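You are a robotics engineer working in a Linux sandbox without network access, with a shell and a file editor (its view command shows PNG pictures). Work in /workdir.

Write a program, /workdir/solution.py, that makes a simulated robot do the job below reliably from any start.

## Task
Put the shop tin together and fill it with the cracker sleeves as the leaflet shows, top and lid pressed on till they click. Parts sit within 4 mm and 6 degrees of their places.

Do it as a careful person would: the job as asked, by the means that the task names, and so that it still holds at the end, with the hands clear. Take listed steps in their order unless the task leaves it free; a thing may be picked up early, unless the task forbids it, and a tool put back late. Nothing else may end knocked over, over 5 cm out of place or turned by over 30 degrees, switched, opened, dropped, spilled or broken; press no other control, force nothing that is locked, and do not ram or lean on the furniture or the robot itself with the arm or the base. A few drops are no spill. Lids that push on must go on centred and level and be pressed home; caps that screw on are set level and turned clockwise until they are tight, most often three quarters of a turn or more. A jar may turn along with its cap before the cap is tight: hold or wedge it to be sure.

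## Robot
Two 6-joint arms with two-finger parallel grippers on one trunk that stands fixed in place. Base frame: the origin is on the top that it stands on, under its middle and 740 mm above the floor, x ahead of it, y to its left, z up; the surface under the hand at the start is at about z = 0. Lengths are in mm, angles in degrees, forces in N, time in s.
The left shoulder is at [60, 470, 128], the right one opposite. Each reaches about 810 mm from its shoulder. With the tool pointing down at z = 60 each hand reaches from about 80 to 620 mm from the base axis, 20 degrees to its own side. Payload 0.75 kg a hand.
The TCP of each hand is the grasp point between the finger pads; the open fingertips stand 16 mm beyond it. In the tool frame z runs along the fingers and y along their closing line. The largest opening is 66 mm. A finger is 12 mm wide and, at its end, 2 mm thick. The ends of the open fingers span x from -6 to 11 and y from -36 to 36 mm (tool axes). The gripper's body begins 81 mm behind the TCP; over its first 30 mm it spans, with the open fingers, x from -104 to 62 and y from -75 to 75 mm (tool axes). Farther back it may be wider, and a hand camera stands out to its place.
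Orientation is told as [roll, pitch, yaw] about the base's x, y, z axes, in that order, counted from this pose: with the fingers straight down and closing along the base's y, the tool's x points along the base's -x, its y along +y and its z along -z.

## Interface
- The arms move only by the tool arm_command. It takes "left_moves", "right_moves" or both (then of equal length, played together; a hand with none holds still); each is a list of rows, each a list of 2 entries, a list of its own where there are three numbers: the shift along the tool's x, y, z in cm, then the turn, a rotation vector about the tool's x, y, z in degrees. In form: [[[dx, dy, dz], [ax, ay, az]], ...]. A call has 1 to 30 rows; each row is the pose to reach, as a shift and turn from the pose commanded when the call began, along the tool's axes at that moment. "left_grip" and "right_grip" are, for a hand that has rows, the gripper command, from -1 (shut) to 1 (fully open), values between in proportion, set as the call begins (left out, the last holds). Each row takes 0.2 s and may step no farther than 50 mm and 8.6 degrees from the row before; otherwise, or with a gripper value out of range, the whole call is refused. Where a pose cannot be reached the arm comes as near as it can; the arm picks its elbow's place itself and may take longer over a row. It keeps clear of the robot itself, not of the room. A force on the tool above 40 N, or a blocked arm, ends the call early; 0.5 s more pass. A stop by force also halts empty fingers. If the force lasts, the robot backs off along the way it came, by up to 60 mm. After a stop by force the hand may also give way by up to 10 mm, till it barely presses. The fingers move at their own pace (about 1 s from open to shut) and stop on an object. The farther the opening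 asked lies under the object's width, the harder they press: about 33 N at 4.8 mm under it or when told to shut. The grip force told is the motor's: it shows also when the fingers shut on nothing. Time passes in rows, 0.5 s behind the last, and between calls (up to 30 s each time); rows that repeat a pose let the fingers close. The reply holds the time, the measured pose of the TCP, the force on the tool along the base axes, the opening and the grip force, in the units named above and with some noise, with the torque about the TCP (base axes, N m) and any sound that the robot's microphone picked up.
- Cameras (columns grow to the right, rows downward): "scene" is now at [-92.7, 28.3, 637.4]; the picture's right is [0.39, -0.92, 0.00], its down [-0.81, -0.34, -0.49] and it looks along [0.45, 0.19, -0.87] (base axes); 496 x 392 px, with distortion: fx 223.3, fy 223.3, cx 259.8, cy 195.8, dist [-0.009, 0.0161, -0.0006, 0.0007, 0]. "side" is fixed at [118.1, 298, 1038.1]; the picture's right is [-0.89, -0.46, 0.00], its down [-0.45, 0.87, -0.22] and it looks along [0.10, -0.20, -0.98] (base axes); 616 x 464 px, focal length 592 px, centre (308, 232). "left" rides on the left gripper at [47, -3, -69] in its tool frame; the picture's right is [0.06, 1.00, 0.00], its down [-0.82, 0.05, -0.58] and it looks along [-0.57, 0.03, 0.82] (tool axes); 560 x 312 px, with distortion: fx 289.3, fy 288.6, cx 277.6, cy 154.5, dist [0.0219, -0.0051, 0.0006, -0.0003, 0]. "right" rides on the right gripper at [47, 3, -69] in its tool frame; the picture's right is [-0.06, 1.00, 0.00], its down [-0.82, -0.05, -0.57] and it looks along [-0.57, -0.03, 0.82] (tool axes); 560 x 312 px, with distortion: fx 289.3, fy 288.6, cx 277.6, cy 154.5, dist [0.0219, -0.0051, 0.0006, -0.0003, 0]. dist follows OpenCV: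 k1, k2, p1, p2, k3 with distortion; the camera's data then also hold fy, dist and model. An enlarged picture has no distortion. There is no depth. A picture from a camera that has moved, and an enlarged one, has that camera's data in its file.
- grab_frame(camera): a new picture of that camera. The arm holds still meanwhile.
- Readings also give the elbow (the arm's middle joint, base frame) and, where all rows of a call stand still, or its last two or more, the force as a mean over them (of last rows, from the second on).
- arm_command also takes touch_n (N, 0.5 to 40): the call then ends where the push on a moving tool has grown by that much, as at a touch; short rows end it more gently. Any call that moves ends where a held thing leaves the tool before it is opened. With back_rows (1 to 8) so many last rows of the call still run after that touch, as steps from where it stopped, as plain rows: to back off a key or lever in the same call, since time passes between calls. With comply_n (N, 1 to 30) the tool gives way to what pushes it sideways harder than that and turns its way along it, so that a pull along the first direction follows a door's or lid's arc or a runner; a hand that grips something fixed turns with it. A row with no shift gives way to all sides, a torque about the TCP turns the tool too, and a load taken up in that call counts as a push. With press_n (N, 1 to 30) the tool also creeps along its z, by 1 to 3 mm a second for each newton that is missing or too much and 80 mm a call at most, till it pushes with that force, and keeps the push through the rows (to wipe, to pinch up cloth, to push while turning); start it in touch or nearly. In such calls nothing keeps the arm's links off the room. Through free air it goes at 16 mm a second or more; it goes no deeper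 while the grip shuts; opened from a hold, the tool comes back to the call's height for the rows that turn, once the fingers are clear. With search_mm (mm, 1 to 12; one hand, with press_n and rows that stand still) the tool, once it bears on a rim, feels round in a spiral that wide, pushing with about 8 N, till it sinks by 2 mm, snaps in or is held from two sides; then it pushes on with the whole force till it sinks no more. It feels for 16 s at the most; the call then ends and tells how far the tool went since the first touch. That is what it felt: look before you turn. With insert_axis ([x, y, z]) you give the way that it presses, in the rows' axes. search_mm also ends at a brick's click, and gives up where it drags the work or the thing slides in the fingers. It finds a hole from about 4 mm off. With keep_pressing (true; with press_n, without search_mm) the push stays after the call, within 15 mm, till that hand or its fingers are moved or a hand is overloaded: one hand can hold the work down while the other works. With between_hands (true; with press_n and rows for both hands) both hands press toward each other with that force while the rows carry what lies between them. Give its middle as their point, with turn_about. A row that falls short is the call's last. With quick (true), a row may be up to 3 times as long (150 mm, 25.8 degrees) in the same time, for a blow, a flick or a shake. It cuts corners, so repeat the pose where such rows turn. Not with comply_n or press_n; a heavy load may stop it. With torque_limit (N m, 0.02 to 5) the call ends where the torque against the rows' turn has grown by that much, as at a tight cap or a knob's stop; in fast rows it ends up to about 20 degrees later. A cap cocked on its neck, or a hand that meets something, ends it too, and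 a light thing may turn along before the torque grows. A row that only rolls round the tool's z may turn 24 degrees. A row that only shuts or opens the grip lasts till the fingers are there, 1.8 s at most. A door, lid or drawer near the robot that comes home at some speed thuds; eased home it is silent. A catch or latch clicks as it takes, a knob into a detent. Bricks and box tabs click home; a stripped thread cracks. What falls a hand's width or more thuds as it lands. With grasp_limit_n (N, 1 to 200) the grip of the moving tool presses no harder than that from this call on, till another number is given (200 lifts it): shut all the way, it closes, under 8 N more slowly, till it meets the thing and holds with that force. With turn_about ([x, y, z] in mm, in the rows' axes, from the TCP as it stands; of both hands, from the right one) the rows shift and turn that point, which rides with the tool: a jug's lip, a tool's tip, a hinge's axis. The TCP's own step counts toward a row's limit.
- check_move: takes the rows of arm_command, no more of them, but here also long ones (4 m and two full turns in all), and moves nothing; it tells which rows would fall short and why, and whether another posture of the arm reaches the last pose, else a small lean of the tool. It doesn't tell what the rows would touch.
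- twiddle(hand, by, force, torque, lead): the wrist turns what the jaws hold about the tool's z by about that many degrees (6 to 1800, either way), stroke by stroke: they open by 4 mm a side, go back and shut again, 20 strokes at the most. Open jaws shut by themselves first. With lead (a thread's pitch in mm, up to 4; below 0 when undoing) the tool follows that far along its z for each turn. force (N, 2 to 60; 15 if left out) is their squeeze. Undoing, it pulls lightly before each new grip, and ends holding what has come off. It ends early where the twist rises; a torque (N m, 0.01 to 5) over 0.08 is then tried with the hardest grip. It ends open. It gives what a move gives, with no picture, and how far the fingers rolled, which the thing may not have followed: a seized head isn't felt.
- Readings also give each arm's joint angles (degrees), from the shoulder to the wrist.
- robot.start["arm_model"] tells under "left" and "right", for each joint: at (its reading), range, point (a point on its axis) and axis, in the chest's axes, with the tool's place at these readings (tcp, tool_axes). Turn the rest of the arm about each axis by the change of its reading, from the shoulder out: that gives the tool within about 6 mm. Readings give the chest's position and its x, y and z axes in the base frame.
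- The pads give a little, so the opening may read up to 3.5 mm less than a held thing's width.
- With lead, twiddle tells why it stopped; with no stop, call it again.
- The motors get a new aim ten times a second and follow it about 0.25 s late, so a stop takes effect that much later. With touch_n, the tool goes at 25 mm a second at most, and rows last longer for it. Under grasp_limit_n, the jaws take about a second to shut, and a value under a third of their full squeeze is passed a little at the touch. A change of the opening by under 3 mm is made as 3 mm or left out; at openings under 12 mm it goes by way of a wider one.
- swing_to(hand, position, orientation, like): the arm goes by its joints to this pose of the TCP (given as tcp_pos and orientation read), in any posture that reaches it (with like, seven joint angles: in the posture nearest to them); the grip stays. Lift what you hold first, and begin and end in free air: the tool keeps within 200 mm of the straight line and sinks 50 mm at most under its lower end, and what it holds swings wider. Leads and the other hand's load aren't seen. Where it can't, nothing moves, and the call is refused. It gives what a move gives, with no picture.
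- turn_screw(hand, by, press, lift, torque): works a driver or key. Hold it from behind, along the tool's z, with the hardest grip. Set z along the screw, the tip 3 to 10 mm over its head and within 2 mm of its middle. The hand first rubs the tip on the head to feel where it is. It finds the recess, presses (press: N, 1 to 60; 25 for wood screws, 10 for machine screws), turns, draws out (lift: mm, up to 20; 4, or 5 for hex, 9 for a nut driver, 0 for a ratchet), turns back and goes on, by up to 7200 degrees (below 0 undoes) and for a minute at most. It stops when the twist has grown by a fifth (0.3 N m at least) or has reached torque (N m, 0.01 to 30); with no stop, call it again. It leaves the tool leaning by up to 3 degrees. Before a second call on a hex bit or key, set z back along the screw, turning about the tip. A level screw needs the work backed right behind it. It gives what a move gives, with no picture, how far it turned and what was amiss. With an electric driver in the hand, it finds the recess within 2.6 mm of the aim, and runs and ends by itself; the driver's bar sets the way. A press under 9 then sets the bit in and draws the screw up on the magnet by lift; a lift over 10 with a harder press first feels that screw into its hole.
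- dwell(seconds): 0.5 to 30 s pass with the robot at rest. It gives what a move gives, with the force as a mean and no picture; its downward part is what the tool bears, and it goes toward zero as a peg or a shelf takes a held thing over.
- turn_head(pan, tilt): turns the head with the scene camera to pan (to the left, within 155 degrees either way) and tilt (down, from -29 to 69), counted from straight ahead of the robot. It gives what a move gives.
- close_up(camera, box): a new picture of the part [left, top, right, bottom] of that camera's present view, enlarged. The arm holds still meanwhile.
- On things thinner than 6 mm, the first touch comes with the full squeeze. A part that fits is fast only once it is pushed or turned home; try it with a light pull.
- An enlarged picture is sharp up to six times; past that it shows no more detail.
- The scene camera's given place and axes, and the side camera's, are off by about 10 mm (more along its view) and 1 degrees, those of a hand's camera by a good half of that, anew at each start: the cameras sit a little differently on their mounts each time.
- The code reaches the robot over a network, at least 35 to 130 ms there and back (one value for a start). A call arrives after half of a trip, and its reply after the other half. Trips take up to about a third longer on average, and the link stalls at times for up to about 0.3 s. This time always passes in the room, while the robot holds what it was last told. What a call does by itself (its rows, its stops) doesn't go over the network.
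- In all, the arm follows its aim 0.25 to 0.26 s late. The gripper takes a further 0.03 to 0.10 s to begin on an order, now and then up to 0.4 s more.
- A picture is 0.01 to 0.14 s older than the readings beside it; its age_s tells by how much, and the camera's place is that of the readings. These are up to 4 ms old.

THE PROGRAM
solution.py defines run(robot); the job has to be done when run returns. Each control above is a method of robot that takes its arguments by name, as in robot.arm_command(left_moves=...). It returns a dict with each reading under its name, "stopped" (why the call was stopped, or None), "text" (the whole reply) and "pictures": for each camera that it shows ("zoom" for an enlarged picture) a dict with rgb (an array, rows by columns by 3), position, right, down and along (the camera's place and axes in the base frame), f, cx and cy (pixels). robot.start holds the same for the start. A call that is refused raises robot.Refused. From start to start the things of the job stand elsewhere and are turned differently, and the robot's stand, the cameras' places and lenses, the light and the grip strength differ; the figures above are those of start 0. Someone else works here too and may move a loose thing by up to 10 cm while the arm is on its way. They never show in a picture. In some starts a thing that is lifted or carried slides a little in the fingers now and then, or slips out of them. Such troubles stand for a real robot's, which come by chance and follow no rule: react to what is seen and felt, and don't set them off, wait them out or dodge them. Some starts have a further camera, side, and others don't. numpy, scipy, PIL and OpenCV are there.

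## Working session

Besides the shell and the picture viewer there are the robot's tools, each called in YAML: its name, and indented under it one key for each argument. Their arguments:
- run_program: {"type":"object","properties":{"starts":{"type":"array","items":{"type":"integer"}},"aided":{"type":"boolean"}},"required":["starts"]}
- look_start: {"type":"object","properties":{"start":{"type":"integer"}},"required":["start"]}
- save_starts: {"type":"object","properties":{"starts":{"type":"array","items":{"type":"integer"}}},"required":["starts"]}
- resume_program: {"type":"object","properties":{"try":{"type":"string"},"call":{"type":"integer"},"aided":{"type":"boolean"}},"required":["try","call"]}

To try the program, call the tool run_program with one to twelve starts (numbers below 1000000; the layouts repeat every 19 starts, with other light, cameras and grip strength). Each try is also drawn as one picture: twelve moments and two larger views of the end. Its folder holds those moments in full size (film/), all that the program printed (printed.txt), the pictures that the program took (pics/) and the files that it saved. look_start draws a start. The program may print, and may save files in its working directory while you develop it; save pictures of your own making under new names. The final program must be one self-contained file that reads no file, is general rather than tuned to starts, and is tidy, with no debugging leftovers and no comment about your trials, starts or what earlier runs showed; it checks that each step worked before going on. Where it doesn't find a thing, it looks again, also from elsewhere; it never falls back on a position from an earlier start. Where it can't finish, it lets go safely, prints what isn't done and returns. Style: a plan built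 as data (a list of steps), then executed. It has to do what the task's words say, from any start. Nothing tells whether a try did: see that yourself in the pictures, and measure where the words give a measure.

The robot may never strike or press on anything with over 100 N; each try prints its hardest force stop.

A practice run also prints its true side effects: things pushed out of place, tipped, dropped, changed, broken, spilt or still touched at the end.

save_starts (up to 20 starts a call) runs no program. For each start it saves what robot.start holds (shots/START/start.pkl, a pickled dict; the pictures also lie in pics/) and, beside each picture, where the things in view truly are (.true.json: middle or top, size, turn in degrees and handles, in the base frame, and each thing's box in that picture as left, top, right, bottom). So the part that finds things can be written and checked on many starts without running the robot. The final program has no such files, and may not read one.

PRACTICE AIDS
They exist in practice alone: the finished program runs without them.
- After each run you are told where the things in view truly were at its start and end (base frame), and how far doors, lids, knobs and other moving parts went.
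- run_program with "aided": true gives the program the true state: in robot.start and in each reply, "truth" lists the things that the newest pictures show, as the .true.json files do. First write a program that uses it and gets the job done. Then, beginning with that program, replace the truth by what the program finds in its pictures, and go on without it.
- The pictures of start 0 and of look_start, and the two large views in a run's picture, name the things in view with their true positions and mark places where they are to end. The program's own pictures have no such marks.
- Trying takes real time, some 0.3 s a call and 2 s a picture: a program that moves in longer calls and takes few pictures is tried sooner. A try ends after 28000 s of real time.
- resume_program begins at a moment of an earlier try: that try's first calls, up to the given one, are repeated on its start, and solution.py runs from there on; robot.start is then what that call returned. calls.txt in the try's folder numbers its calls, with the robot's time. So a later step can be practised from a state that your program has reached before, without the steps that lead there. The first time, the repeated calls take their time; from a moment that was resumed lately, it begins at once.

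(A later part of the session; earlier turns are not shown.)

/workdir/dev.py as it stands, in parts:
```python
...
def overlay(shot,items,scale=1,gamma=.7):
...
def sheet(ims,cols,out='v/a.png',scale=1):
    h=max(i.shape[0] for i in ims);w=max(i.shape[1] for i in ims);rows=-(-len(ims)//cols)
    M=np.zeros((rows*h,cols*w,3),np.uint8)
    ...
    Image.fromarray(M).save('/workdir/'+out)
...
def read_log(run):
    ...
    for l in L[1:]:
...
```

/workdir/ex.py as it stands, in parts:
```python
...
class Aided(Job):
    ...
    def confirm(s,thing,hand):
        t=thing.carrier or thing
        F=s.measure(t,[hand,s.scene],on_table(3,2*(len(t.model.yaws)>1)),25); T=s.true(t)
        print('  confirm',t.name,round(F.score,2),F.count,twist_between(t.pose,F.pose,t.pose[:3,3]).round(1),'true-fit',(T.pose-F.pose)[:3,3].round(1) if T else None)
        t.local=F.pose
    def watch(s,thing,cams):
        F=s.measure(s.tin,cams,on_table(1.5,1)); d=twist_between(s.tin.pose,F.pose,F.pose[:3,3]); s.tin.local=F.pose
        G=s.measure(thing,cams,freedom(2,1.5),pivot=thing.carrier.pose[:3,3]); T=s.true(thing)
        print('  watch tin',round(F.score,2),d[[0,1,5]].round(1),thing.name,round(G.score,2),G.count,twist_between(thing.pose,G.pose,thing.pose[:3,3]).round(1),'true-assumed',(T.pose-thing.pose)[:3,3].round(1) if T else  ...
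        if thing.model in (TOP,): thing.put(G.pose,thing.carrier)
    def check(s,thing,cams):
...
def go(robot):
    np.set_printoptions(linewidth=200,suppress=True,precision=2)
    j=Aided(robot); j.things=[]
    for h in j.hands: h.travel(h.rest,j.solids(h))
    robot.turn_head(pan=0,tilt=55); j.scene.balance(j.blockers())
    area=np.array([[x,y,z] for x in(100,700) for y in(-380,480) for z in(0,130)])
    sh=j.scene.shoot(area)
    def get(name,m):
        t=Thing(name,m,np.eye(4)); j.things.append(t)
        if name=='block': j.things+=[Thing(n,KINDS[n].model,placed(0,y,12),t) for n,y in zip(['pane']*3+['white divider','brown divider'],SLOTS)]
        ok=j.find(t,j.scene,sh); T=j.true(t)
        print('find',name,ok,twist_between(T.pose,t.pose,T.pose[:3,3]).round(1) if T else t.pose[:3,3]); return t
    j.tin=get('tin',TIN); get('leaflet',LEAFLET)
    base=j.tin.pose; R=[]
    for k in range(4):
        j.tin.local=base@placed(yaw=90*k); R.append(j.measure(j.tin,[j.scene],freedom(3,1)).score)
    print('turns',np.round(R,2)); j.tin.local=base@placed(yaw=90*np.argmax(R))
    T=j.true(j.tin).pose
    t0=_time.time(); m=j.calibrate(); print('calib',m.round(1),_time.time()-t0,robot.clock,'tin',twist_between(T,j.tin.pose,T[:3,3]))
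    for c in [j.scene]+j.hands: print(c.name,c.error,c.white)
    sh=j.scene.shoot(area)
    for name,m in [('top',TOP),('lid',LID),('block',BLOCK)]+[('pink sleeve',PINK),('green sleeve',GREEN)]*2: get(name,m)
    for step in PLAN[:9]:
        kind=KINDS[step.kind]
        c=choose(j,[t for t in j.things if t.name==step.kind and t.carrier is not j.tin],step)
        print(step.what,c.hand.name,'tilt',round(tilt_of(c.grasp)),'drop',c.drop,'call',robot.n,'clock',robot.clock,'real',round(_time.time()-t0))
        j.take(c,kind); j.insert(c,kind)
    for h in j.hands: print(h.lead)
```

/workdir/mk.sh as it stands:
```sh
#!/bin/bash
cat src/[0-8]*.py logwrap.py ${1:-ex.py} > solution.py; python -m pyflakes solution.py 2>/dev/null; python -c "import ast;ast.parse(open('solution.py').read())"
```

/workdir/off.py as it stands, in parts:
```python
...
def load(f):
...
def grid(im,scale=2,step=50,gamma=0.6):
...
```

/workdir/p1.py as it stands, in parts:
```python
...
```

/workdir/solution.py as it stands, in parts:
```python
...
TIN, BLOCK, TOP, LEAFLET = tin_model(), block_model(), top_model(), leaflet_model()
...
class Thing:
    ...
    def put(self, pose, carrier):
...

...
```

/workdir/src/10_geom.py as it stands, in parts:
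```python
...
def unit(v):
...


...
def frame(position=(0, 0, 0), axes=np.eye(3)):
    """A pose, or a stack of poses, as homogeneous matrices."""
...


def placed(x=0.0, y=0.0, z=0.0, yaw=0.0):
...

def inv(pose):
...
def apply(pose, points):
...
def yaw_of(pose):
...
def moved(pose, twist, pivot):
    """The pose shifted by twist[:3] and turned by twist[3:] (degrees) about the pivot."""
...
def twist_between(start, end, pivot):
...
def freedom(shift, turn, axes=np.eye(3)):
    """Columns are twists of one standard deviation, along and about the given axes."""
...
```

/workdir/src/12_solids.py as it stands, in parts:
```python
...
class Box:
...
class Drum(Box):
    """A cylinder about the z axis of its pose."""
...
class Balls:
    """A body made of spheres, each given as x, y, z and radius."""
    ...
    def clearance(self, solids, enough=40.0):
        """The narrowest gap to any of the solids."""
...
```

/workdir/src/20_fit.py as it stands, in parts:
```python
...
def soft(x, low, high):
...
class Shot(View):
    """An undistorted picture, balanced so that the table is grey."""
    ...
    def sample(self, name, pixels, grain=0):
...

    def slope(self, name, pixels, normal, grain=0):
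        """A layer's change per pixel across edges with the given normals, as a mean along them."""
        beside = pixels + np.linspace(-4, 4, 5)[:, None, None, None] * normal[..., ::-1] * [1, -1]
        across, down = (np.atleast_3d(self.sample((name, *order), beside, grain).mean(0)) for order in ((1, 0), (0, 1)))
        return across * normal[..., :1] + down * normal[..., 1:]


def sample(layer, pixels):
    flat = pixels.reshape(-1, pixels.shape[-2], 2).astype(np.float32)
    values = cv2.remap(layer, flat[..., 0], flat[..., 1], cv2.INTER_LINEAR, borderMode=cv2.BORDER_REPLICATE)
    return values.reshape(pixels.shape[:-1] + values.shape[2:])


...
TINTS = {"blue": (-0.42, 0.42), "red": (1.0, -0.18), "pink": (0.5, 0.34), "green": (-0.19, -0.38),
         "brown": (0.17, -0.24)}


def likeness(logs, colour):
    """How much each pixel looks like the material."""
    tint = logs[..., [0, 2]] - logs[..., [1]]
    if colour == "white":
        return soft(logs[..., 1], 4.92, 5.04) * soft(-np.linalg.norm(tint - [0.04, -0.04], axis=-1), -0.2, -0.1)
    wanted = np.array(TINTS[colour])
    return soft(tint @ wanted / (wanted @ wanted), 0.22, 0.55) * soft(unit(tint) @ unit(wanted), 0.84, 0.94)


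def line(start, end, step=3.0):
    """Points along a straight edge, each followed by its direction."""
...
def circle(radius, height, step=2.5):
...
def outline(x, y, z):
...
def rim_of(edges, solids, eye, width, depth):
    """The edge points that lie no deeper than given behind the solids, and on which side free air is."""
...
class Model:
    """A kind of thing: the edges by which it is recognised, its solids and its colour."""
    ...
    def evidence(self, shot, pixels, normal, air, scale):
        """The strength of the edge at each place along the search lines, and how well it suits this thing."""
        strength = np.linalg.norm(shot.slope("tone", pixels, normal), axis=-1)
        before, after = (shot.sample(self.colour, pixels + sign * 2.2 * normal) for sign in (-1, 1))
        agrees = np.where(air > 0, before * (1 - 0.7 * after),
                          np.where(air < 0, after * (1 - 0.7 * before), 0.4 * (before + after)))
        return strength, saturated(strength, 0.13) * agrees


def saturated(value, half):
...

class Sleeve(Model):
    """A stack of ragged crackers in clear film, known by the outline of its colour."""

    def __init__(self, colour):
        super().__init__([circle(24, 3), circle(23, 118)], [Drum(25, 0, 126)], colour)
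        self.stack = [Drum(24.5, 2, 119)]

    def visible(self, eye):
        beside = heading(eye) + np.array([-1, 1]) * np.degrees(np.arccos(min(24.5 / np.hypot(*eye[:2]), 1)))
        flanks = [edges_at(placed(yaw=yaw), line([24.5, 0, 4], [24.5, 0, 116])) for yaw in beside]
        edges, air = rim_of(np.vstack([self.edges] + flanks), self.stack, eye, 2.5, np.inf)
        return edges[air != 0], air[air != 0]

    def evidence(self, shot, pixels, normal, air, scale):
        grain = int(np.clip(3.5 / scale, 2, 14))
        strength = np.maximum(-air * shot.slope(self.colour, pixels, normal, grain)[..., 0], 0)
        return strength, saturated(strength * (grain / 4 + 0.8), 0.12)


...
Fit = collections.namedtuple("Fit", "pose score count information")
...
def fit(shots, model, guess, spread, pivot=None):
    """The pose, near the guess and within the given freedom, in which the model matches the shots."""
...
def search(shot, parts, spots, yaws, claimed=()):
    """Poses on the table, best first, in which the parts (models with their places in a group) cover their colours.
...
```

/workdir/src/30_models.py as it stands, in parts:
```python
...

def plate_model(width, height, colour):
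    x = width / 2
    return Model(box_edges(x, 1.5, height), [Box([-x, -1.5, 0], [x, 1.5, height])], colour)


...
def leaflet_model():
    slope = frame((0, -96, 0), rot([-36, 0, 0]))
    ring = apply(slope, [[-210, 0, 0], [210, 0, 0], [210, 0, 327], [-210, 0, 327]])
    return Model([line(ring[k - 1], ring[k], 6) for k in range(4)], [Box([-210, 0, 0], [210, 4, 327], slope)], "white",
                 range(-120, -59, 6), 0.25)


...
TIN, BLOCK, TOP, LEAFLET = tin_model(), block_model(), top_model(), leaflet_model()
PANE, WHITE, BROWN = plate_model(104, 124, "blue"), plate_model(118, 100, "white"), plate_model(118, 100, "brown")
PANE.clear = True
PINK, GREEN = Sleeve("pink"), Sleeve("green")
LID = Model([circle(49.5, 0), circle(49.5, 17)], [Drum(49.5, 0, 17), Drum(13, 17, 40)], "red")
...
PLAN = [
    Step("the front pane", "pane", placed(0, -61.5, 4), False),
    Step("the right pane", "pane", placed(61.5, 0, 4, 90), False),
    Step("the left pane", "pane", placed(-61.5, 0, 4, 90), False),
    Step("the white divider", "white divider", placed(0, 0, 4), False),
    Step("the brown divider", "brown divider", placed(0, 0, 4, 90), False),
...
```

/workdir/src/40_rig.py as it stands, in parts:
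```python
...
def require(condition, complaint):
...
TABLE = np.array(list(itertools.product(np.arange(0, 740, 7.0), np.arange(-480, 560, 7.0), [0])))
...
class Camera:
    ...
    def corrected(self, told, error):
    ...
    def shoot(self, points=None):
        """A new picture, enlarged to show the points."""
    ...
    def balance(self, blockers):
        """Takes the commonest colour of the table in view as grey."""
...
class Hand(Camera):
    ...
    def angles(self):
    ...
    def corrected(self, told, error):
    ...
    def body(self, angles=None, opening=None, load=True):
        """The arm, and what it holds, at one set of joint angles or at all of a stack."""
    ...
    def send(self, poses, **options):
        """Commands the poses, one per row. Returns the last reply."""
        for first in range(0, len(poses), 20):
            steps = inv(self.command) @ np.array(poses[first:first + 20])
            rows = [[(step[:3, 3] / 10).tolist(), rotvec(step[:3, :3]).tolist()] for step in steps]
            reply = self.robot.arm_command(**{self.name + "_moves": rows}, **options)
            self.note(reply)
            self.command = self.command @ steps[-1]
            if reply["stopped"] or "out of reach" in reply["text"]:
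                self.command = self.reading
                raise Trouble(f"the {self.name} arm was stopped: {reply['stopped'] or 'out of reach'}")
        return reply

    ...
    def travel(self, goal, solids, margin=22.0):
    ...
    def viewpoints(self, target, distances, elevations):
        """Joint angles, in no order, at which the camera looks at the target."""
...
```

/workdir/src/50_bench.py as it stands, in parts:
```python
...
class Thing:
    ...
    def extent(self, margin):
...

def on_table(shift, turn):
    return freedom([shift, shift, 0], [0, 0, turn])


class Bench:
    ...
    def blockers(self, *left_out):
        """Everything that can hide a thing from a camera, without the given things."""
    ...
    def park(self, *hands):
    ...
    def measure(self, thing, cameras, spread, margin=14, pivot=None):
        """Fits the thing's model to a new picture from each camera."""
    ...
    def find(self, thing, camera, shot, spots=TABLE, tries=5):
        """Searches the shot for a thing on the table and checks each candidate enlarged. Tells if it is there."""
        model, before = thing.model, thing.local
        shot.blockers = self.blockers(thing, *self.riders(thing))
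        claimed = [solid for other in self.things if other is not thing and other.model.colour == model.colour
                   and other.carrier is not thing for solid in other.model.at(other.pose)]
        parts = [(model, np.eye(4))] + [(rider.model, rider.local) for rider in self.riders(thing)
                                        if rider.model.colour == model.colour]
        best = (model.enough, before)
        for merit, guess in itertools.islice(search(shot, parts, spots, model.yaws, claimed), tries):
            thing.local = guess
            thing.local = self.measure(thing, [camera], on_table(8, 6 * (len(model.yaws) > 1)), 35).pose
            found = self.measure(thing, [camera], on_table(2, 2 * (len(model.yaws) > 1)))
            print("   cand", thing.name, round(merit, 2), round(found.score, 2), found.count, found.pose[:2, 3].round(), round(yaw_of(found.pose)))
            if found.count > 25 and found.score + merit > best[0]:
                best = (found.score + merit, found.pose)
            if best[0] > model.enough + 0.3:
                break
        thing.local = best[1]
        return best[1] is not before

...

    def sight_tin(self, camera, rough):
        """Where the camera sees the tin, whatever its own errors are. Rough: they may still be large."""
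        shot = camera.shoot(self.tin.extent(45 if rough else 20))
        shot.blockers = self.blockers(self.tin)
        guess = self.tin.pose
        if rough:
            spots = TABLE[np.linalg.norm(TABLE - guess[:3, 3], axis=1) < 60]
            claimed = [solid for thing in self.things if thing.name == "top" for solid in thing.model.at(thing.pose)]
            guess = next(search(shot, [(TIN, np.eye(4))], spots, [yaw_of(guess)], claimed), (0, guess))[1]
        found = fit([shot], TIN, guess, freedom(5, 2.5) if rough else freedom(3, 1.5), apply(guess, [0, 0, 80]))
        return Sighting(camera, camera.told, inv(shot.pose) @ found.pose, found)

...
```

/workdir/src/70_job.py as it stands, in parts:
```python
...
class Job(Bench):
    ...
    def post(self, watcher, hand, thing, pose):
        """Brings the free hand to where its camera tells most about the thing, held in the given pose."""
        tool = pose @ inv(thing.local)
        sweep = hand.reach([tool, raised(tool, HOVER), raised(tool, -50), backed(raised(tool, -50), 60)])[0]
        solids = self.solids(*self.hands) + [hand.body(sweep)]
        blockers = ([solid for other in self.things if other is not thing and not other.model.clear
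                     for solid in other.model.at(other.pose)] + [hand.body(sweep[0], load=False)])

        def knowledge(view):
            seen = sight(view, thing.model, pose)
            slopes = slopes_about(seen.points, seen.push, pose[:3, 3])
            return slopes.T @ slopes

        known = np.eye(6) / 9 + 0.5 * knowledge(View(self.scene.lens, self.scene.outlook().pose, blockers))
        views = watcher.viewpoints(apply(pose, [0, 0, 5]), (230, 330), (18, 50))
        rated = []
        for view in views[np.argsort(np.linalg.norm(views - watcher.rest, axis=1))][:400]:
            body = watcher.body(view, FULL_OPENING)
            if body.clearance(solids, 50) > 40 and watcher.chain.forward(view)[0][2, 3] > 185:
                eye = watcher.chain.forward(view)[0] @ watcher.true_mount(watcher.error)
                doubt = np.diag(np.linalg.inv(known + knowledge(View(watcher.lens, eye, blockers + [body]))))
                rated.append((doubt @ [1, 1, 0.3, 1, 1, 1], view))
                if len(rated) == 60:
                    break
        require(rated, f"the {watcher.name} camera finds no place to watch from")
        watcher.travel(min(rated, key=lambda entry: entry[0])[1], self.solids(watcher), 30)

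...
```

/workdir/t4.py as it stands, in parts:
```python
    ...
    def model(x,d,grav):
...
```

run_program:
  starts: [0]
  aided: true

```text
start 0: the program crashed; ended at 298 s after 192 calls; force stops 0; side effects: tin pane is still touched; picture: runs/008_start0/film.png
truly, at the start (base frame, mm): blue shop tin middle [310.0, 41.0, 58.0], turned -87.0 degrees; clear pane middle [215.0, 301.0, 74.0], turned -102.0 degrees; clear pane middle [260.0, 292.0, 74.0], turned -102.0 degrees; clear pane middle [304.0, 283.0, 74.0], turned -102.0 degrees; white divider middle [345.0, 274.0, 62.0], turned -102.0 degrees; brown divider middle [390.0, 265.0, 62.0], turned -102.0 degrees; green cracker sleeve middle [143.0, 47.0, 63.0], turned -95.0 degrees; green cracker sleeve middle [438.0, 9.0, 63.0], turned 122.0 degrees; pink cracker sleeve middle [472.0, 139.0, 63.0], turned -81.0 degrees; pink cracker sleeve middle [451.0, -89.0, 63.0], turned -82.0 degrees; blue tin top middle [303.0, -140.0, 26.0], turned 1.0 degrees; red tin lid middle [355.0, 440.0, 20.0], turned -2.0 degrees; slotted block middle [301.0, 283.0, 17.0], turned -102.0 degrees; small green cracker middle [356.0, -285.0, 14.0], turned -20.0 degrees; small green cracker middle [271.0, -285.0, 14.0], turned -90.0 degrees; small green cracker middle [441.0, -285.0, 14.0], turned 50.0 degrees
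truly, at the end (base frame, mm): blue shop tin middle [310.0, 41.0, 58.0], turned -87.0 degrees; clear pane middle [244.0, 44.0, 203.0], turned -87.0 degrees; clear pane middle [259.0, 292.0, 74.0], turned -102.0 degrees; clear pane middle [303.0, 283.0, 74.0], turned -102.0 degrees; white divider middle [345.0, 274.0, 62.0], turned -102.0 degrees; brown divider middle [389.0, 265.0, 62.0], turned -102.0 degrees; green cracker sleeve middle [143.0, 47.0, 63.0], turned -95.0 degrees; green cracker sleeve middle [438.0, 9.0, 63.0], turned 122.0 degrees; pink cracker sleeve middle [472.0, 139.0, 63.0], turned -81.0 degrees; pink cracker sleeve middle [451.0, -89.0, 63.0], turned -82.0 degrees; blue tin top middle [303.0, -140.0, 26.0], turned 1.0 degrees; red tin lid middle [355.0, 440.0, 20.0], turned -2.0 degrees; small green cracker middle [356.0, -285.0, 14.0], turned -20.0 degrees; small green cracker middle [271.0, -285.0, 14.0], turned -90.0 degrees; small green cracker middle [441.0, -285.0, 14.0], turned 50.0 degrees; cracker board middle [356.0, -328.0, 4.0], turned -90.0 degrees
34 80 [437.   9.] 0
   cand green sleeve 0.22 0.32 145 [139.  49.] 0
   cand green sleeve 0.22 0.16 145 [500.  12.] 0
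find green sleeve True [-4.3  1.5  0.   0.   0.  95. ]
   cand pink sleeve 0.54 0.29 144 [450. -92.] 0
   cand pink sleeve 0.35 0.29 144 [450. -92.] 0
   cand pink sleeve 0.35 0.25 139 [419. -85.] 0
   cand pink sleeve 0.14 0.26 130 [411. -83.] 0
   cand pink sleeve 0.09 0.25 139 [419. -85.] 0
find pink sleeve True [-0.5 -3.5  0.   0.   0.  82. ]
   cand green sleeve 0.28 0.15 125 [487.  11.] 0
   cand green sleeve 0.24 0.34 80 [437.   9.] 0
   cand green sleeve 0.22 0.16 145 [500.  12.] 0
   cand green sleeve 0.18 0.35 80 [437.   9.] 0
   cand green sleeve 0.13 0.16 145 [500.  12.] 0
find green sleeve True [  -0.7   -0.1    0.    -0.    -0.  -122. ]
the front pane left tilt 0 drop 14.0 call 161 clock 228.6 real 231
  confirm block 0.48 747 [ 0.  0.  0.  0.  0. -0.] true-fit [0.1 0.3 0. ]
  watch tin 0.5 [ 0.6 -0.3 -0. ] pane 0.1 332 [-1.1 -8.7  0.4 -2.7  0.5 -1.2] true-assumed [ 0.4  3.9 -1.3] open 1.9
Traceback (most recent call last):
  File "solution.py", line 1259, in run
    try: go(robot)
         ~~^^^^^^^
  File "solution.py", line 1287, in go
    j.take(c,kind); j.insert(c,kind)
                    ~~~~~~~~^^^^^^^^
  File "solution.py", line 1184, in insert
    hand.settle(tool(height), 0.7, thing.local[:3, 3])
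    ~~~~~~~~~~~^^^^^^^^^^^^^^^^^^^^^^^^^^^^^^^^^^^^^^^
  File "solution.py", line 849, in settle
    self.glide(pose)
    ~~~~~~~~~~^^^^^^
  File "solution.py", line 840, in glide
    self.follow(angles, free)
    ~~~~~~~~~~~^^^^^^^^^^^^^^
  File "solution.py", line 822, in follow
    lead, way, poses = self.chain.inverse(self.command)[0][0] - place, np.zeros(6), [self.command]
                       ~~~~~~~~~~~~~~~~~~^^^^^^^^^^^^^^
  File "solution.py", line 251, in inverse
    rest = (about(0) * about(1) * about(2)).inv() * Rotation.from_matrix(steps[:, :3, :3])
                                                    ~~~~~~~~~~~~~~~~~~~~^^^^^^^^^^^^^^^^^^
  File "scipy/spatial/transform/_rotation.pyx", line 1143, in scipy.spatial.transform._rotation.Rotation.from_matrix
ValueError: Non-positive determinant (left-handed or null coordinate frame) in rotation matrix 0: [[ 0.  0. -0.]
 [-0. -0.  0.]
 [-0. -0.  0.]].
```

```bash
cd /workdir; sed -i 's/            self.command = self.command @ steps\[-1\]/            self.command = poses[first:first + 20][-1]/' src/40_rig.py
cat >> logwrap.py <<'E'
_out=open('out.txt','w')
_print=print
def print(*a,**k): _print(*a,**k,file=_out,flush=True)
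E
cat >> dev.py <<'E'
def _solid(d): return Balls(d[1].astype(float)) if d[0]=='balls' else Drum(d[2][0],d[1][2],d[2][2],d[3]) if d[0]=='drum' else Box(*d[1:])
def read_fits(run):
    run=run if '/' in run else sorted(glob.glob('/workdir/runs/'+run+'*'))[0]
    L=read_log(run);byn={l[0]:l for l in L};F=pickle.load(open(run+'/fits.pkl','rb'))
    for f in F:
        def shots(f=f):
            out=[]
            for (n,cam,white),pose,bl in f['shots']:
                sh=Shot(load(byn[n][3]['file']),pose,white,[_solid(d) for d in bl]);sh.tag=(n,cam);out.append(sh)
            return out
        f['load']=shots;f['n']=f['shots'][0][0][0];f['cams']=[s[0][1] for s in f['shots']];f['fit']=Fit(*f['fit'])
    return L,F
E
grep -v 'cand .* sleeve' runs/008_start0/printed.txt | head -48 | cut -c1-170
```

```text
   cand tin 0.6 0.37 791 [316.  44.] 4
find tin True [ 6.   2.7  0.   0.   0.  90.8]
   cand leaflet 0.33 0.23 248 [624. 131.] -85
find leaflet True [623.52 131.4    0.  ]
turns [0.58 0.6  0.59 0.69]
calib [ 0.7  1.8  1.3  1.3  1.3  2.3  2.   2.1  1.   1.5 45.6  1.6  1.3  2.3  2.8] 178.14178466796875 228.6 tin [-1.29 -0.5   0.    0.    0.   -0.44]
scene [-12.87   5.57  10.64  -0.07   0.12  -1.1 ] [0.97 1.02 1.04]
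left [-3.11  1.82 -2.02  0.55 -0.18 -0.1   1.82  0.78 -1.   -3.03 -0.98  2.31] [0.88 0.89 0.9 ]
right [-7.03  0.48 12.02  0.49  0.26  0.12 -0.13 -0.    0.06 -0.46  1.01  3.44] [1.02 1.03 1.03]
   cand top 0.31 0.31 538 [ 300. -140.] 0
   cand top 0.11 0.06 494 [248. -72.] 36
   cand top 0.09 0.07 538 [ 211. -141.] 90
   cand top 0.07 0.01 94 [601. 283.] 18
   cand top 0.07 0.05 65 [623.  19.] 23
find top True [-2.6 -0.2 -1.   0.   0.  -0.7]
   cand lid 0.49 0.34 183 [354. 437.] 0
   cand lid 0.2 0.0 27 [588.  24.] 0
   cand lid 0.1 0.03 183 [307. 415.] 0
   cand lid 0.1 0.0 0 [602. 241.] 0
   cand lid 0.1 0.0 0 [637.  38.] 0
find lid True [-0.6 -2.6  0.   0.   0.   2. ]
   cand block 0.52 0.67 520 [301. 283.] -102
find block True [300.87 282.67   0.  ]
find pink sleeve True [-4.7 -1.   0.   0.   0.  81. ]
find green sleeve True [-4.3  1.5  0.   0.   0.  95. ]
find pink sleeve True [-0.5 -3.5  0.   0.   0.  82. ]
find green sleeve True [  -0.7   -0.1    0.    -0.    -0.  -122. ]
the front pane left tilt 0 drop 14.0 call 161 clock 228.6 real 231
  confirm block 0.48 747 [ 0.  0.  0.  0.  0. -0.] true-fit [0.1 0.3 0. ]
  watch tin 0.5 [ 0.6 -0.3 -0. ] pane 0.1 332 [-1.1 -8.7  0.4 -2.7  0.5 -1.2] true-assumed [ 0.4  3.9 -1.3] open 1.9
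Traceback (most recent call last):
  File "solution.py", line 1259, in run
    try: go(robot)
         ~~^^^^^^^
  File "solution.py", line 1287, in go
    j.take(c,kind); j.insert(c,kind)
                    ~~~~~~~~^^^^^^^^
  File "solution.py", line 1184, in insert
    hand.settle(tool(height), 0.7, thing.local[:3, 3])
    ~~~~~~~~~~~^^^^^^^^^^^^^^^^^^^^^^^^^^^^^^^^^^^^^^^
  File "solution.py", line 849, in settle
    self.glide(pose)
    ~~~~~~~~~~^^^^^^
  File "solution.py", line 840, in glide
```

```bash
cd /workdir; cat > vf.py <<'E'
"""vf.py RUN idx.. : overlays of logged fits (yellow fit, cyan guess with g)"""
from dev import *
import sys
L,F=read_fits(sys.argv[1])
if len(sys.argv)==2:
    print(' '.join('%d:%s/%s/%.2f'%(k,f['model'],''.join(c[0] for c in f['cams']),f['fit'].score) for k,f in enumerate(F)))
else:
    ims=[]
    for a in sys.argv[2:]:
        f=F[int(a.rstrip('gn'))];m=globals()[f['model']]
        for sh in f['load'](): ims.append(overlay(sh,[] if a[-1]=='n' else [(m,f['fit'].pose)]+([(m,f['guess'],(0,255,255))] if a[-1]=='g' else [])))
    sheet(ims,min(3,len(ims)) if len(ims)!=4 else 2)
E
python vf.py 008; python - <<'E'
from dev import *
L=read_log('runs/008_start0')
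import collections
d=collections.Counter()
for l in L: d[l[1]]+=l[4]
print(d,collections.Counter(l[1] for l in L))
E
```

```text
0:TIN/s/0.38 1:TIN/s/0.37 2:LEAFLET/s/0.24 3:LEAFLET/s/0.23 4:TIN/s/0.58 5:TIN/s/0.60 6:TIN/s/0.59 7:TIN/s/0.69 8:TIN/s/0.65 9:TIN/l/0.51 10:TIN/l/0.57 11:TIN/l/0.61 12:TIN/l/0.56 13:TIN/l/0.57 14:TIN/l/0.52 15:TIN/l/0.56 16:TIN/r/0.55 17:TIN/r/0.56 18:TIN/r/0.30 19:TIN/r/0.12 20:TIN/r/0.13 21:TIN/r/0.11 22:TIN/r/0.14 23:TIN/r/0.66 24:TIN/r/0.59 25:TIN/r/0.49 26:TIN/r/0.59 27:TOP/s/0.35 28:TOP/s/0.31 29:TOP/s/0.07 30:TOP/s/0.06 31:TOP/s/0.08 32:TOP/s/0.07 33:TOP/s/0.01 34:TOP/s/0.01 35:TOP/s/0.06 36:TOP/s/0.05 37:LID/s/0.34 38:LID/s/0.34 39:LID/s/0.00 40:LID/s/0.00 41:LID/s/0.03 42:LID/s/0.03 43:LID/s/0.00 44:LID/s/0.00 45:LID/s/0.00 46:LID/s/0.00 47:BLOCK/s/0.65 48:BLOCK/s/0.67 49:PINK/s/0.31 50:PINK/s/0.29 51:PINK/s/0.32 52:PINK/s/0.30 53:PINK/s/0.29 54:PINK/s/0.29 55:PINK/s/0.33 56:PINK/s/0.31 57:PINK/s/0.32 58:PINK/s/0.29 59:GREEN/s/0.36 60:GREEN/s/0.33 61:GREEN/s/0.17 62:GREEN/s/0.16 63:GREEN/s/0.35 64:GREEN/s/0.34 65:GREEN/s/0.36 66:GREEN/s/0.32 67:GREEN/s/0.18 68:GREEN/s/0.16 69:PINK/s/0.31 70:PINK/s/0.29 71:PINK/s/0.32 72:PINK/s/0.29 73:PINK/s/0.28 74:PINK/s/0.25 75:PINK/s/0.29 76:PINK/s/0.26 77:PINK/s/0.27 78:PINK/s/0.25 79:GREEN/s/0.16 80:GREEN/s/0.15 81:GREEN/s/0.35 82:GREEN/s/0.34 83:GREEN/s/0.18 84:GREEN/s/0.16 85:GREEN/s/0.35 86:GREEN/s/0.35 87:GREEN/s/0.17 88:GREEN/s/0.16 89:BLOCK/ls/0.48 90:TIN/rs/0.50 91:PANE/rs/0.10
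Counter({'arm_command': 187.02093887329102, 'close_up': 65.09035682678223, 'dwell': 18.59171414375305, 'turn_head': 1.2233619689941406, 'start': 0}) Counter({'close_up': 100, 'arm_command': 70, 'dwell': 21, 'start': 1, 'turn_head': 1})
```

```bash
cd /workdir; python vf.py 008 28 38 50 18 91g
```

```text
(no output)
```

View /workdir/v/a.png

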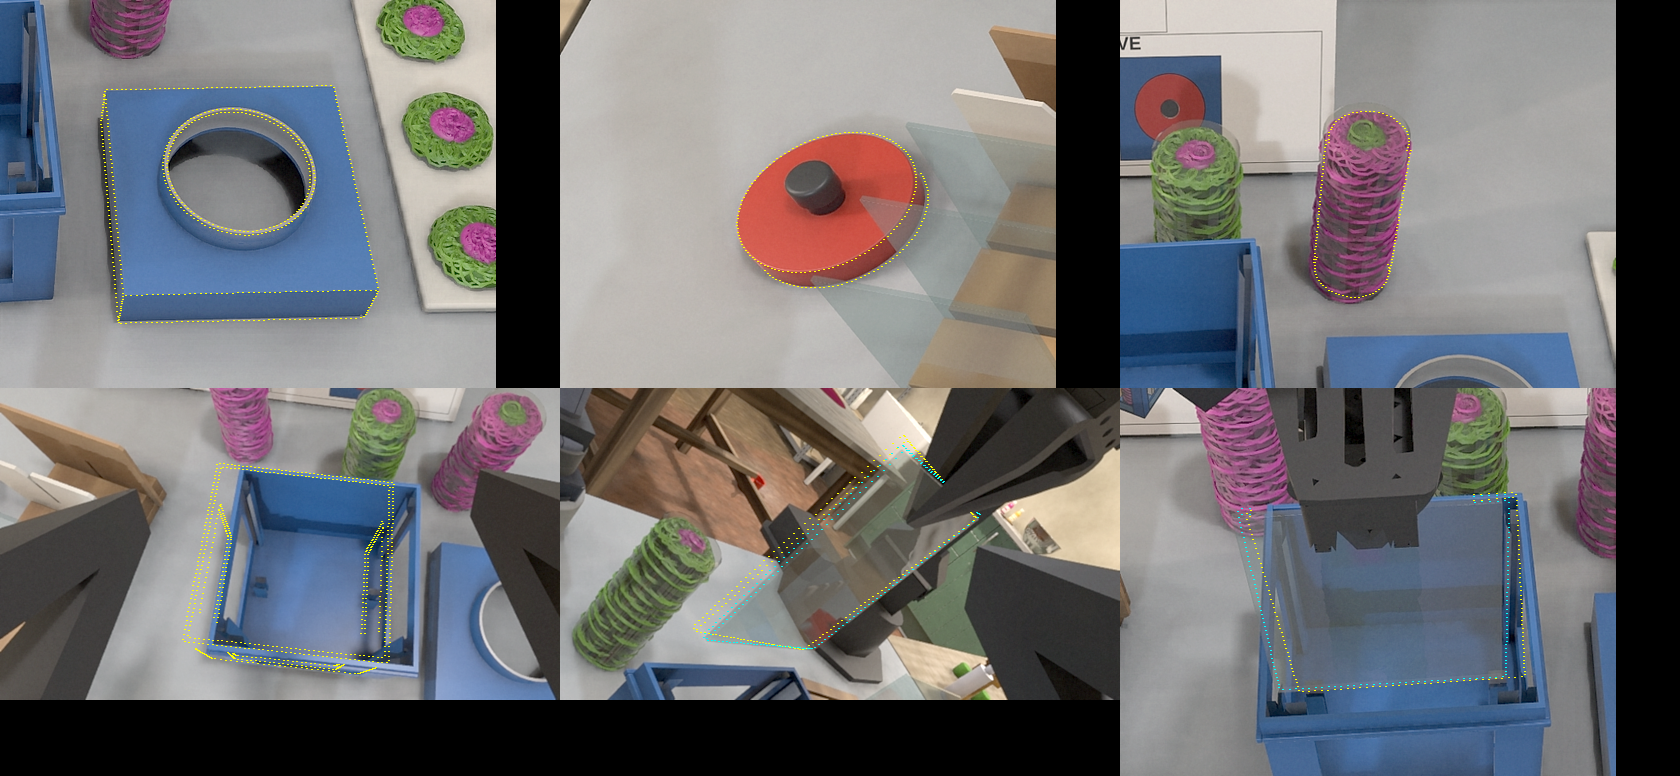

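```bash
cd /workdir; python - <<'E'
from dev import *
np.set_printoptions(linewidth=200,suppress=True,precision=2)
L,F=read_fits('008')
A,B=F[91]['load']();C=F[48]['load']()[0];D=F[38]['load']()[0]
ims=[cv2.resize(overlay(s,[]),None,fx=1.6,fy=1.6,interpolation=cv2.INTER_CUBIC) for s in (A,B)]
sheet([grid(overlay(s,[],gamma=1),2,50,.8) for s in (A,B)],2,scale=.8)
def pair(s,a,b):
    v=[s.rgb[y-2:y+3,x-2:x+3].mean((0,1)) for x,y in(a,b)];print(v[0],v[1],v[1]-v[0])
print('outside, inside')
pair(D,(335,160),(380,150));pair(D,(275,240),(335,220));pair(D,(300,360),(330,330))
pair(A,(175,205),(185,228));pair(A,(170,258),(180,243))
pair(B,(270,103),(270,135));pair(B,(270,310),(270,280))
E
```

```text
outside, inside
[160.52  42.93  32.52] [101.09 108.5  106.89] [-59.43  65.57  74.36]
[159.94  44.34  35.17] [121.43  67.93  63.51] [-38.52  23.59  28.34]
[140.52 138.19 135.65] [109.81 116.89 114.48] [-30.71 -21.31 -21.17]
[127.11 129.16 130.48] [ 95.83 105.85 107.14] [-31.29 -23.31 -23.34]
[138.8  141.17 141.13] [103.47 112.28 111.32] [-35.33 -28.89 -29.8 ]
[47.61 45.49 46.06] [26.91 26.82 26.54] [-20.71 -18.67 -19.52]
[ 33.81  65.89 113.41] [48.02 69.94 96.92] [ 14.22   4.06 -16.49]
```

View /workdir/v/a.png

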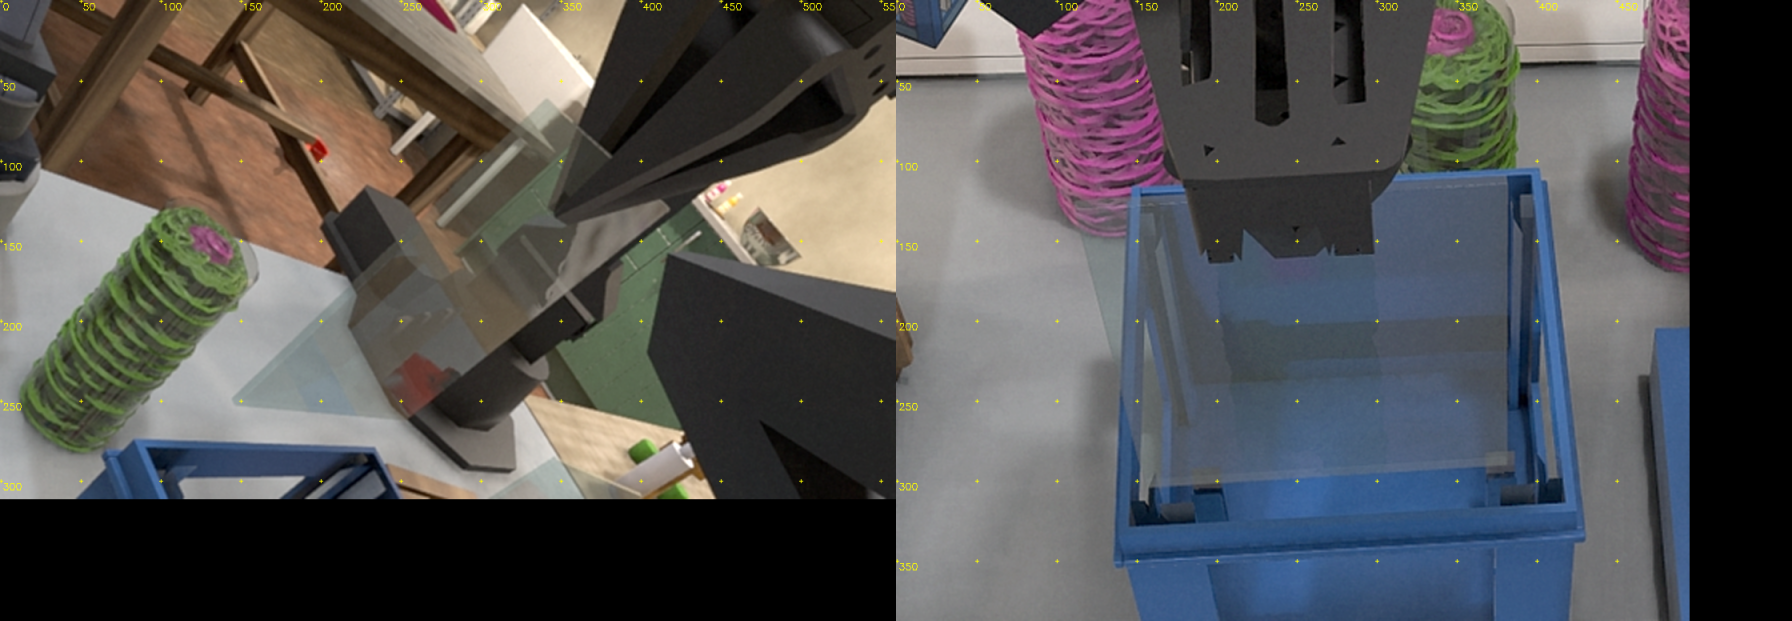

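```bash
cd /workdir; python - <<'E'
s=open('src/20_fit.py').read()
a=s.index('    def slope(');b=s.index('def sample(layer')
s=s[:a]+'''    def along(self, name, pixels, normal, grain=0):
        """A layer's values at the pixels, each as a mean along an edge with the given normal."""
        beside = pixels + np.linspace(-4, 4, 5)[:, None, None, None] * normal[..., ::-1] * [1, -1]
        return np.atleast_3d(self.sample(name, beside, grain).mean(0))

    def slope(self, name, pixels, normal, grain=0):
        """A layer's change per pixel across such edges."""
        across, down = (self.along((name, *order), pixels, normal, grain) for order in ((1, 0), (0, 1)))
        return across * normal[..., :1] + down * normal[..., 1:]


'''+s[b:]
s=s.replace('''    if colour == "white":
        return soft(logs[..., 1], 4.92, 5.04) * soft(-np.linalg.norm(tint - [0.04, -0.04], axis=-1), -0.2, -0.1)
''','''    if colour in PALE:
        return soft(logs[..., 1], *PALE[colour]) * soft(-np.linalg.norm(tint - [0.04, -0.05], axis=-1), -0.2, -0.1)
''').replace('''         "brown": (0.17, -0.24)}
''','''         "brown": (0.17, -0.24)}
PALE = {"paper": (4.92, 5.04), "white": (4.0, 4.3)}
''')
s=s.replace('''        agrees = np.where(air > 0, before * (1 - 0.7 * after),
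                          np.where(air < 0, after * (1 - 0.7 * before), 0.4 * (before + after)))
''','''        unlike = 0.1 if self.colour == "white" else 0.7
        agrees = np.where(air > 0, before * (1 - unlike * after),
                          np.where(air < 0, after * (1 - unlike * before), 0.4 * (before + after)))
''')
s=s.replace('''class Sleeve(Model):''','''class Glass(Model):
    """A clear plate, known by the way that it dims and tints what lies behind its outline."""

    clear = True

    def visible(self, eye):
        edges, air = rim_of(self.edges, self.solids, eye, 0.4, np.inf)
        return edges[air != 0], air[air != 0]

    def evidence(self, shot, pixels, normal, air, scale):
        inner, outer = (shot.along("smooth", pixels + sign * 2.6 * air[..., None] * normal, normal) for sign in (-1, 1))
        tint = np.array([0.83, 1.0, 1.0])
        added = inner - 0.54 * outer
        sheen = np.clip(added @ tint / (tint @ tint), 26, 75)[..., None]
        expected = 0.54 * outer + sheen * tint
        change = np.sqrt(outer + 4) - np.sqrt(expected + 4)
        strength = np.maximum((shot.slope("tone", pixels, normal) * air[..., None] * unit(change)).sum(-1), 0)
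        misfit = np.linalg.norm(inner - expected, axis=-1) / (2 + 0.12 * np.linalg.norm(outer - expected, axis=-1))
        return strength, saturated(strength, 0.07) * np.exp(-0.5 * misfit ** 2)


class Sleeve(Model):''')
s=s.replace("[circle(24, 3), circle(23, 118)]","[circle(25, 2), circle(23.5, 118)]").replace("Drum(24.5, 2, 119)","Drum(25, 1, 119)").replace("min(24.5 /","min(25 /").replace("line([24.5, 0, 4], [24.5, 0, 116])","line([25.5, 0, 4], [25.5, 0, 116])")
open('src/20_fit.py','w').write(s)
s=open('src/30_models.py').read()
s=s.replace('''def plate_model(width, height, colour):
    x = width / 2
    return Model(''','''def plate_model(kind, width, height, colour):
    x = width / 2
    return kind(''').replace('''PANE, WHITE, BROWN = plate_model(104, 124, "blue"), plate_model(118, 100, "white"), plate_model(118, 100, "brown")
PANE.clear = True
''','''PANE = plate_model(Glass, 104, 124, None)
WHITE, BROWN = plate_model(Model, 118, 100, "white"), plate_model(Model, 118, 100, "brown")
''').replace('slope)], "white"','slope)], "paper"')
open('src/30_models.py','w').write(s)
s=open('src/50_bench.py').read()
a=s.index('    def sight_tin')
s=s[:a]+'''    def sight_tin(self, camera):
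        """Where the camera sees the tin, whatever its own errors are."""
        shot = camera.shoot(self.tin.extent(35))
        shot.blockers = self.blockers(self.tin)
        guess = self.tin.pose
        spots = TABLE[np.linalg.norm(TABLE - guess[:3, 3], axis=1) < 50]
        found = fit([shot], TIN, guess, freedom(4, 2), apply(guess, [0, 0, 80]))
        for _, rough in itertools.islice(search(shot, [(TIN, np.eye(4))], spots, [yaw_of(guess)]), 1):
            if found.score < 0.45:
                found = max(found, fit([shot], TIN, rough, freedom(7, 3), apply(rough, [0, 0, 80])), key=score_of)
        return Sighting(camera, shot, fit([shot], TIN, found.pose, freedom(2, 1), apply(found.pose, [0, 0, 80])))

    def adjust(self, sightings):
        """Finds the errors of cameras and joints, and the tin's place, with which the sightings agree best."""
        cameras = [self.scene] + self.hands
        splits = np.cumsum([3] + [len(camera.doubt) for camera in cameras])[:-1]
        doubt = np.concatenate([[1e3] * 3] + [camera.doubt for camera in cameras])
        slopes = np.zeros((len(sightings), 6, len(doubt)))
        for rows, sighting in zip(slopes, sightings):
            first = splits[cameras.index(sighting.camera)]
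            rows[:, :3] = sighting.weight[:, [0, 1, 5]]
            rows[:, first:first + sighting.slopes.shape[1]] = sighting.slopes
        for _ in range(3):
            values = np.concatenate([[0] * 3] + [camera.error for camera in cameras])
            misses = np.array([sighting.miss(sighting.camera.error, self.tin.pose) for sighting in sightings])
            trust = np.ones(len(sightings))
            for _ in range(8):
                normal = np.einsum("s,sri,srj->ij", trust, slopes, slopes) + np.diag(doubt ** -2.0)
                step = -np.linalg.solve(normal, np.einsum("s,sri,sr->i", trust, slopes, misses) + values / doubt ** 2)
                left = np.linalg.norm(misses + slopes @ step, axis=1)
                trust = 1 / (1 + (left / 4) ** 2)
            (x, y, yaw), *errors = np.split(values + step, splits)
            self.tin.local = moved(self.tin.pose, np.array([x, y, 0, 0, 0, yaw]), self.tin.pose[:3, 3])
            for camera, error in zip(cameras, errors):
                camera.error = error
        return left

    def calibrate(self):
        """Looks at the tin from many postures of each arm, to learn where hands and cameras truly are."""
        sightings = [self.sight_tin(self.scene)]
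        for hand in self.hands:
            solids = self.solids(hand) + [Box([0, -700, 0], [900, 700, 130])]
            views = hand.viewpoints(apply(self.tin.pose, [0, 0, 70]), (240, 340), (35, 78))[:300]
            views = varied([view for view in views if hand.body(view).clearance(solids, 70) > 60], 10)
            good = 0
            for view in views[:1] + sorted(views[1:6], key=lambda angles: angles[5]) + views[6:]:
                hand.travel(view, solids, 45)
                if view is views[0]:
                    hand.balance(self.blockers())
                sighting = self.sight_tin(hand)
                if sighting.score > 0.36:
                    sightings.append(sighting)
                    misses = self.adjust(sightings)
                    good = sum(miss < 6 for miss, sighting in zip(misses, sightings) if sighting.camera is hand)
                if good == 6:
                    break
            self.park(hand)
            require(good >= 4, f"the {hand.name} camera does not make out the tin")
        return misses


def varied(postures, count):
    """Postures that differ as much as can be, beginning with a middling one."""
    scaled = np.array(postures) * [2, 2, 1.5, 1, 1.5, 0.6]
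    chosen = [cdist(scaled, [scaled.mean(0)]).argmin()]
    while len(chosen) < count:
        chosen.append(cdist(scaled, scaled[chosen]).min(1).argmax())
    return [postures[k] for k in chosen]


class Sighting:
    """The tin's pose as a camera saw it, and how that depends on the camera's errors."""

    def __init__(self, camera, shot, found):
        self.camera, self.told, self.score = camera, camera.told, found.score
        self.relative = inv(shot.pose) @ found.pose
        doubt = np.linalg.inv(found.information + 1e-3 * np.eye(6)) + np.diag([0.25] * 3 + [0.06] * 3) ** 2
        self.weight = np.linalg.cholesky(np.linalg.inv(doubt)).T
        nudged = [self.miss(camera.error + 0.01 * nudge, found.pose) for nudge in np.eye(len(camera.error))]
        self.slopes = (np.array(nudged) - self.miss(camera.error, found.pose)).T / 0.01

    def miss(self, error, tin):
        return self.weight @ twist_between(self.camera.corrected(self.told, error) @ self.relative, tin, tin[:3, 3])

'''
s=s.replace("def on_table","def score_of(found):\n    return found.score\n\n\ndef on_table")
s=s.replace("best[0] > model.enough + 0.3","best[0] > model.enough + 0.2")
open('src/50_bench.py','w').write(s)
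s=open('src/70_job.py').read()
s=s.replace("(230, 330), (18, 50))","(230, 330), (27, 55))")
open('src/70_job.py','w').write(s)
s=open('ex.py').read()
s=s.replace("s.measure(t,[hand,s.scene]","s.measure(t,[hand]").replace("for step in PLAN[:9]:","for step in PLAN[:9]:\n        _pickle.dump(dict(n=robot.n,things=[(t.name,t.local,None if t.carrier is None else t.carrier.name) for t in j.things],cams=[(c.error,c.white,getattr(c,'lead',None),getattr(c,'command',None),getattr(c,'mount',None)) for c in [j.scene]+j.hands]),open('state%d.pkl'%PLAN.index(step),'wb'))")
open('ex.py','w').write(s)
E
cat > t.py <<'E'
from dev import *
np.set_printoptions(linewidth=200,suppress=True,precision=2)
L,F=read_fits('008');f=F[91];S=f['load']()
for sh in ([S[0]],[S[1]],S):
  for g in (f['guess'],frame([0,6,3])@f['guess']):
    r=fit(sh,PANE,g,freedom(3,2),f['pivot']);print(round(r.score,2),r.count,twist_between(f['guess'],r.pose,r.pose[:3,3]))
r=fit(S,PANE,f['guess']@placed(0,25,0),freedom(3,2),f['pivot']);print('absent',r.score)
for k in (50,60,64,70):
    f=F[k];r=fit(f['load'](),globals()[f['model']],f['guess'],f['spread']);print(r.score,r.pose[:3,3])
E
python t.py
```

```text
0.54 140 [-0.02  2.06 -1.48 -0.2  -0.05 -0.11]
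0.54 140 [-0.05  2.13 -1.51 -0.23 -0.08 -0.12]
0.38 170 [-1.07  1.96 -0.65 -0.38 -0.25  0.09]
0.38 170 [-1.85  1.91  0.56 -0.43  0.27  0.03]
0.43 310 [-0.27  2.18 -1.74 -0.34 -0.08 -0.03]
0.43 311 [-0.27  2.18 -1.73 -0.34 -0.08 -0.03]
absent 0.15449868777218984
0.37322133359056686 [450.75 -91.44   0.  ]
0.3255822209790647 [140.14  47.95   0.  ]
0.501633122057242 [437.79   7.67   0.  ]
0.37119908679321334 [450.77 -91.44   0.  ]
```

```bash
cd /workdir; python - <<'E'
s=open('ex.py').read()
s=s.replace("G=s.measure(thing,cams,freedom(2,1.5),pivot=thing.carrier.pose[:3,3])","P=thing.carrier.pose; G=s.measure(thing,cams,freedom([3,1.5,3],[1,2,1],P[:3,:3]),pivot=P[:3,3])")
s=s.replace("        if thing.model in (TOP,): thing.put(G.pose,thing.carrier)","        if G.score>.25: thing.put(G.pose,thing.carrier)")
open('ex.py','w').write(s)
E
./mk.sh
```

```text
(no output)
```

run_program:
  starts: [0]
  aided: true

```text
start 0: the program ran to its end; ended at 1044 s after 653 calls; force stops 0; side effects: none; picture: runs/009_start0/film.png
truly, at the start (base frame, mm): blue shop tin middle [310.0, 41.0, 58.0], turned -87.0 degrees; clear pane middle [215.0, 301.0, 74.0], turned -102.0 degrees; clear pane middle [260.0, 292.0, 74.0], turned -102.0 degrees; clear pane middle [304.0, 283.0, 74.0], turned -102.0 degrees; white divider middle [345.0, 274.0, 62.0], turned -102.0 degrees; brown divider middle [390.0, 265.0, 62.0], turned -102.0 degrees; green cracker sleeve middle [143.0, 47.0, 63.0], turned -95.0 degrees; green cracker sleeve middle [438.0, 9.0, 63.0], turned 122.0 degrees; pink cracker sleeve middle [472.0, 139.0, 63.0], turned -81.0 degrees; pink cracker sleeve middle [451.0, -89.0, 63.0], turned -82.0 degrees; blue tin top middle [303.0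, -140.0, 26.0], turned 1.0 degrees; red tin lid middle [355.0, 440.0, 20.0], turned -2.0 degrees; slotted block middle [301.0, 283.0, 17.0], turned -102.0 degrees; small green cracker middle [356.0, -285.0, 14.0], turned -20.0 degrees; small green cracker middle [271.0, -285.0, 14.0], turned -90.0 degrees; small green cracker middle [441.0, -285.0, 14.0], turned 50.0 degrees
truly, at the end (base frame, mm): blue shop tin middle [311.0, 39.0, 58.0], turned -87.0 degrees; clear pane middle [248.0, 36.0, 66.0], turned -86.0 degrees; clear pane middle [315.0, -23.0, 66.0], turned -177.0 degrees; clear pane middle [306.0, 102.0, 66.0], turned 4.0 degrees; white divider middle [310.0, 38.0, 54.0], turned -87.0 degrees; brown divider middle [310.0, 38.0, 54.0], turned 4.0 degrees; green cracker sleeve middle [278.0, 65.0, 67.0], turned -59.0 degrees; green cracker sleeve middle [344.0, 13.0, 67.0], turned 111.0 degrees; pink cracker sleeve middle [341.0, 70.0, 67.0], turned -109.0 degrees; pink cracker sleeve middle [282.0, 7.0, 67.0], turned -78.0 degrees; blue tin top middle [303.0, -140.0, 26.0], turned 1.0 degrees; red tin lid middle [355.0, 440.0, 20.0], turned -2.0 degrees; bamboo post middle [228.0, -508.0, 69.0], turned -90.0 degrees; small yellow cracker middle [271.0, -371.0, 14.0], turned -60.0 degrees; small yellow cracker middle [356.0, -371.0, 14.0], turned 10.0 degrees; post holder middle [228.0, -590.0, 10.0], turned -90.0 degrees
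```

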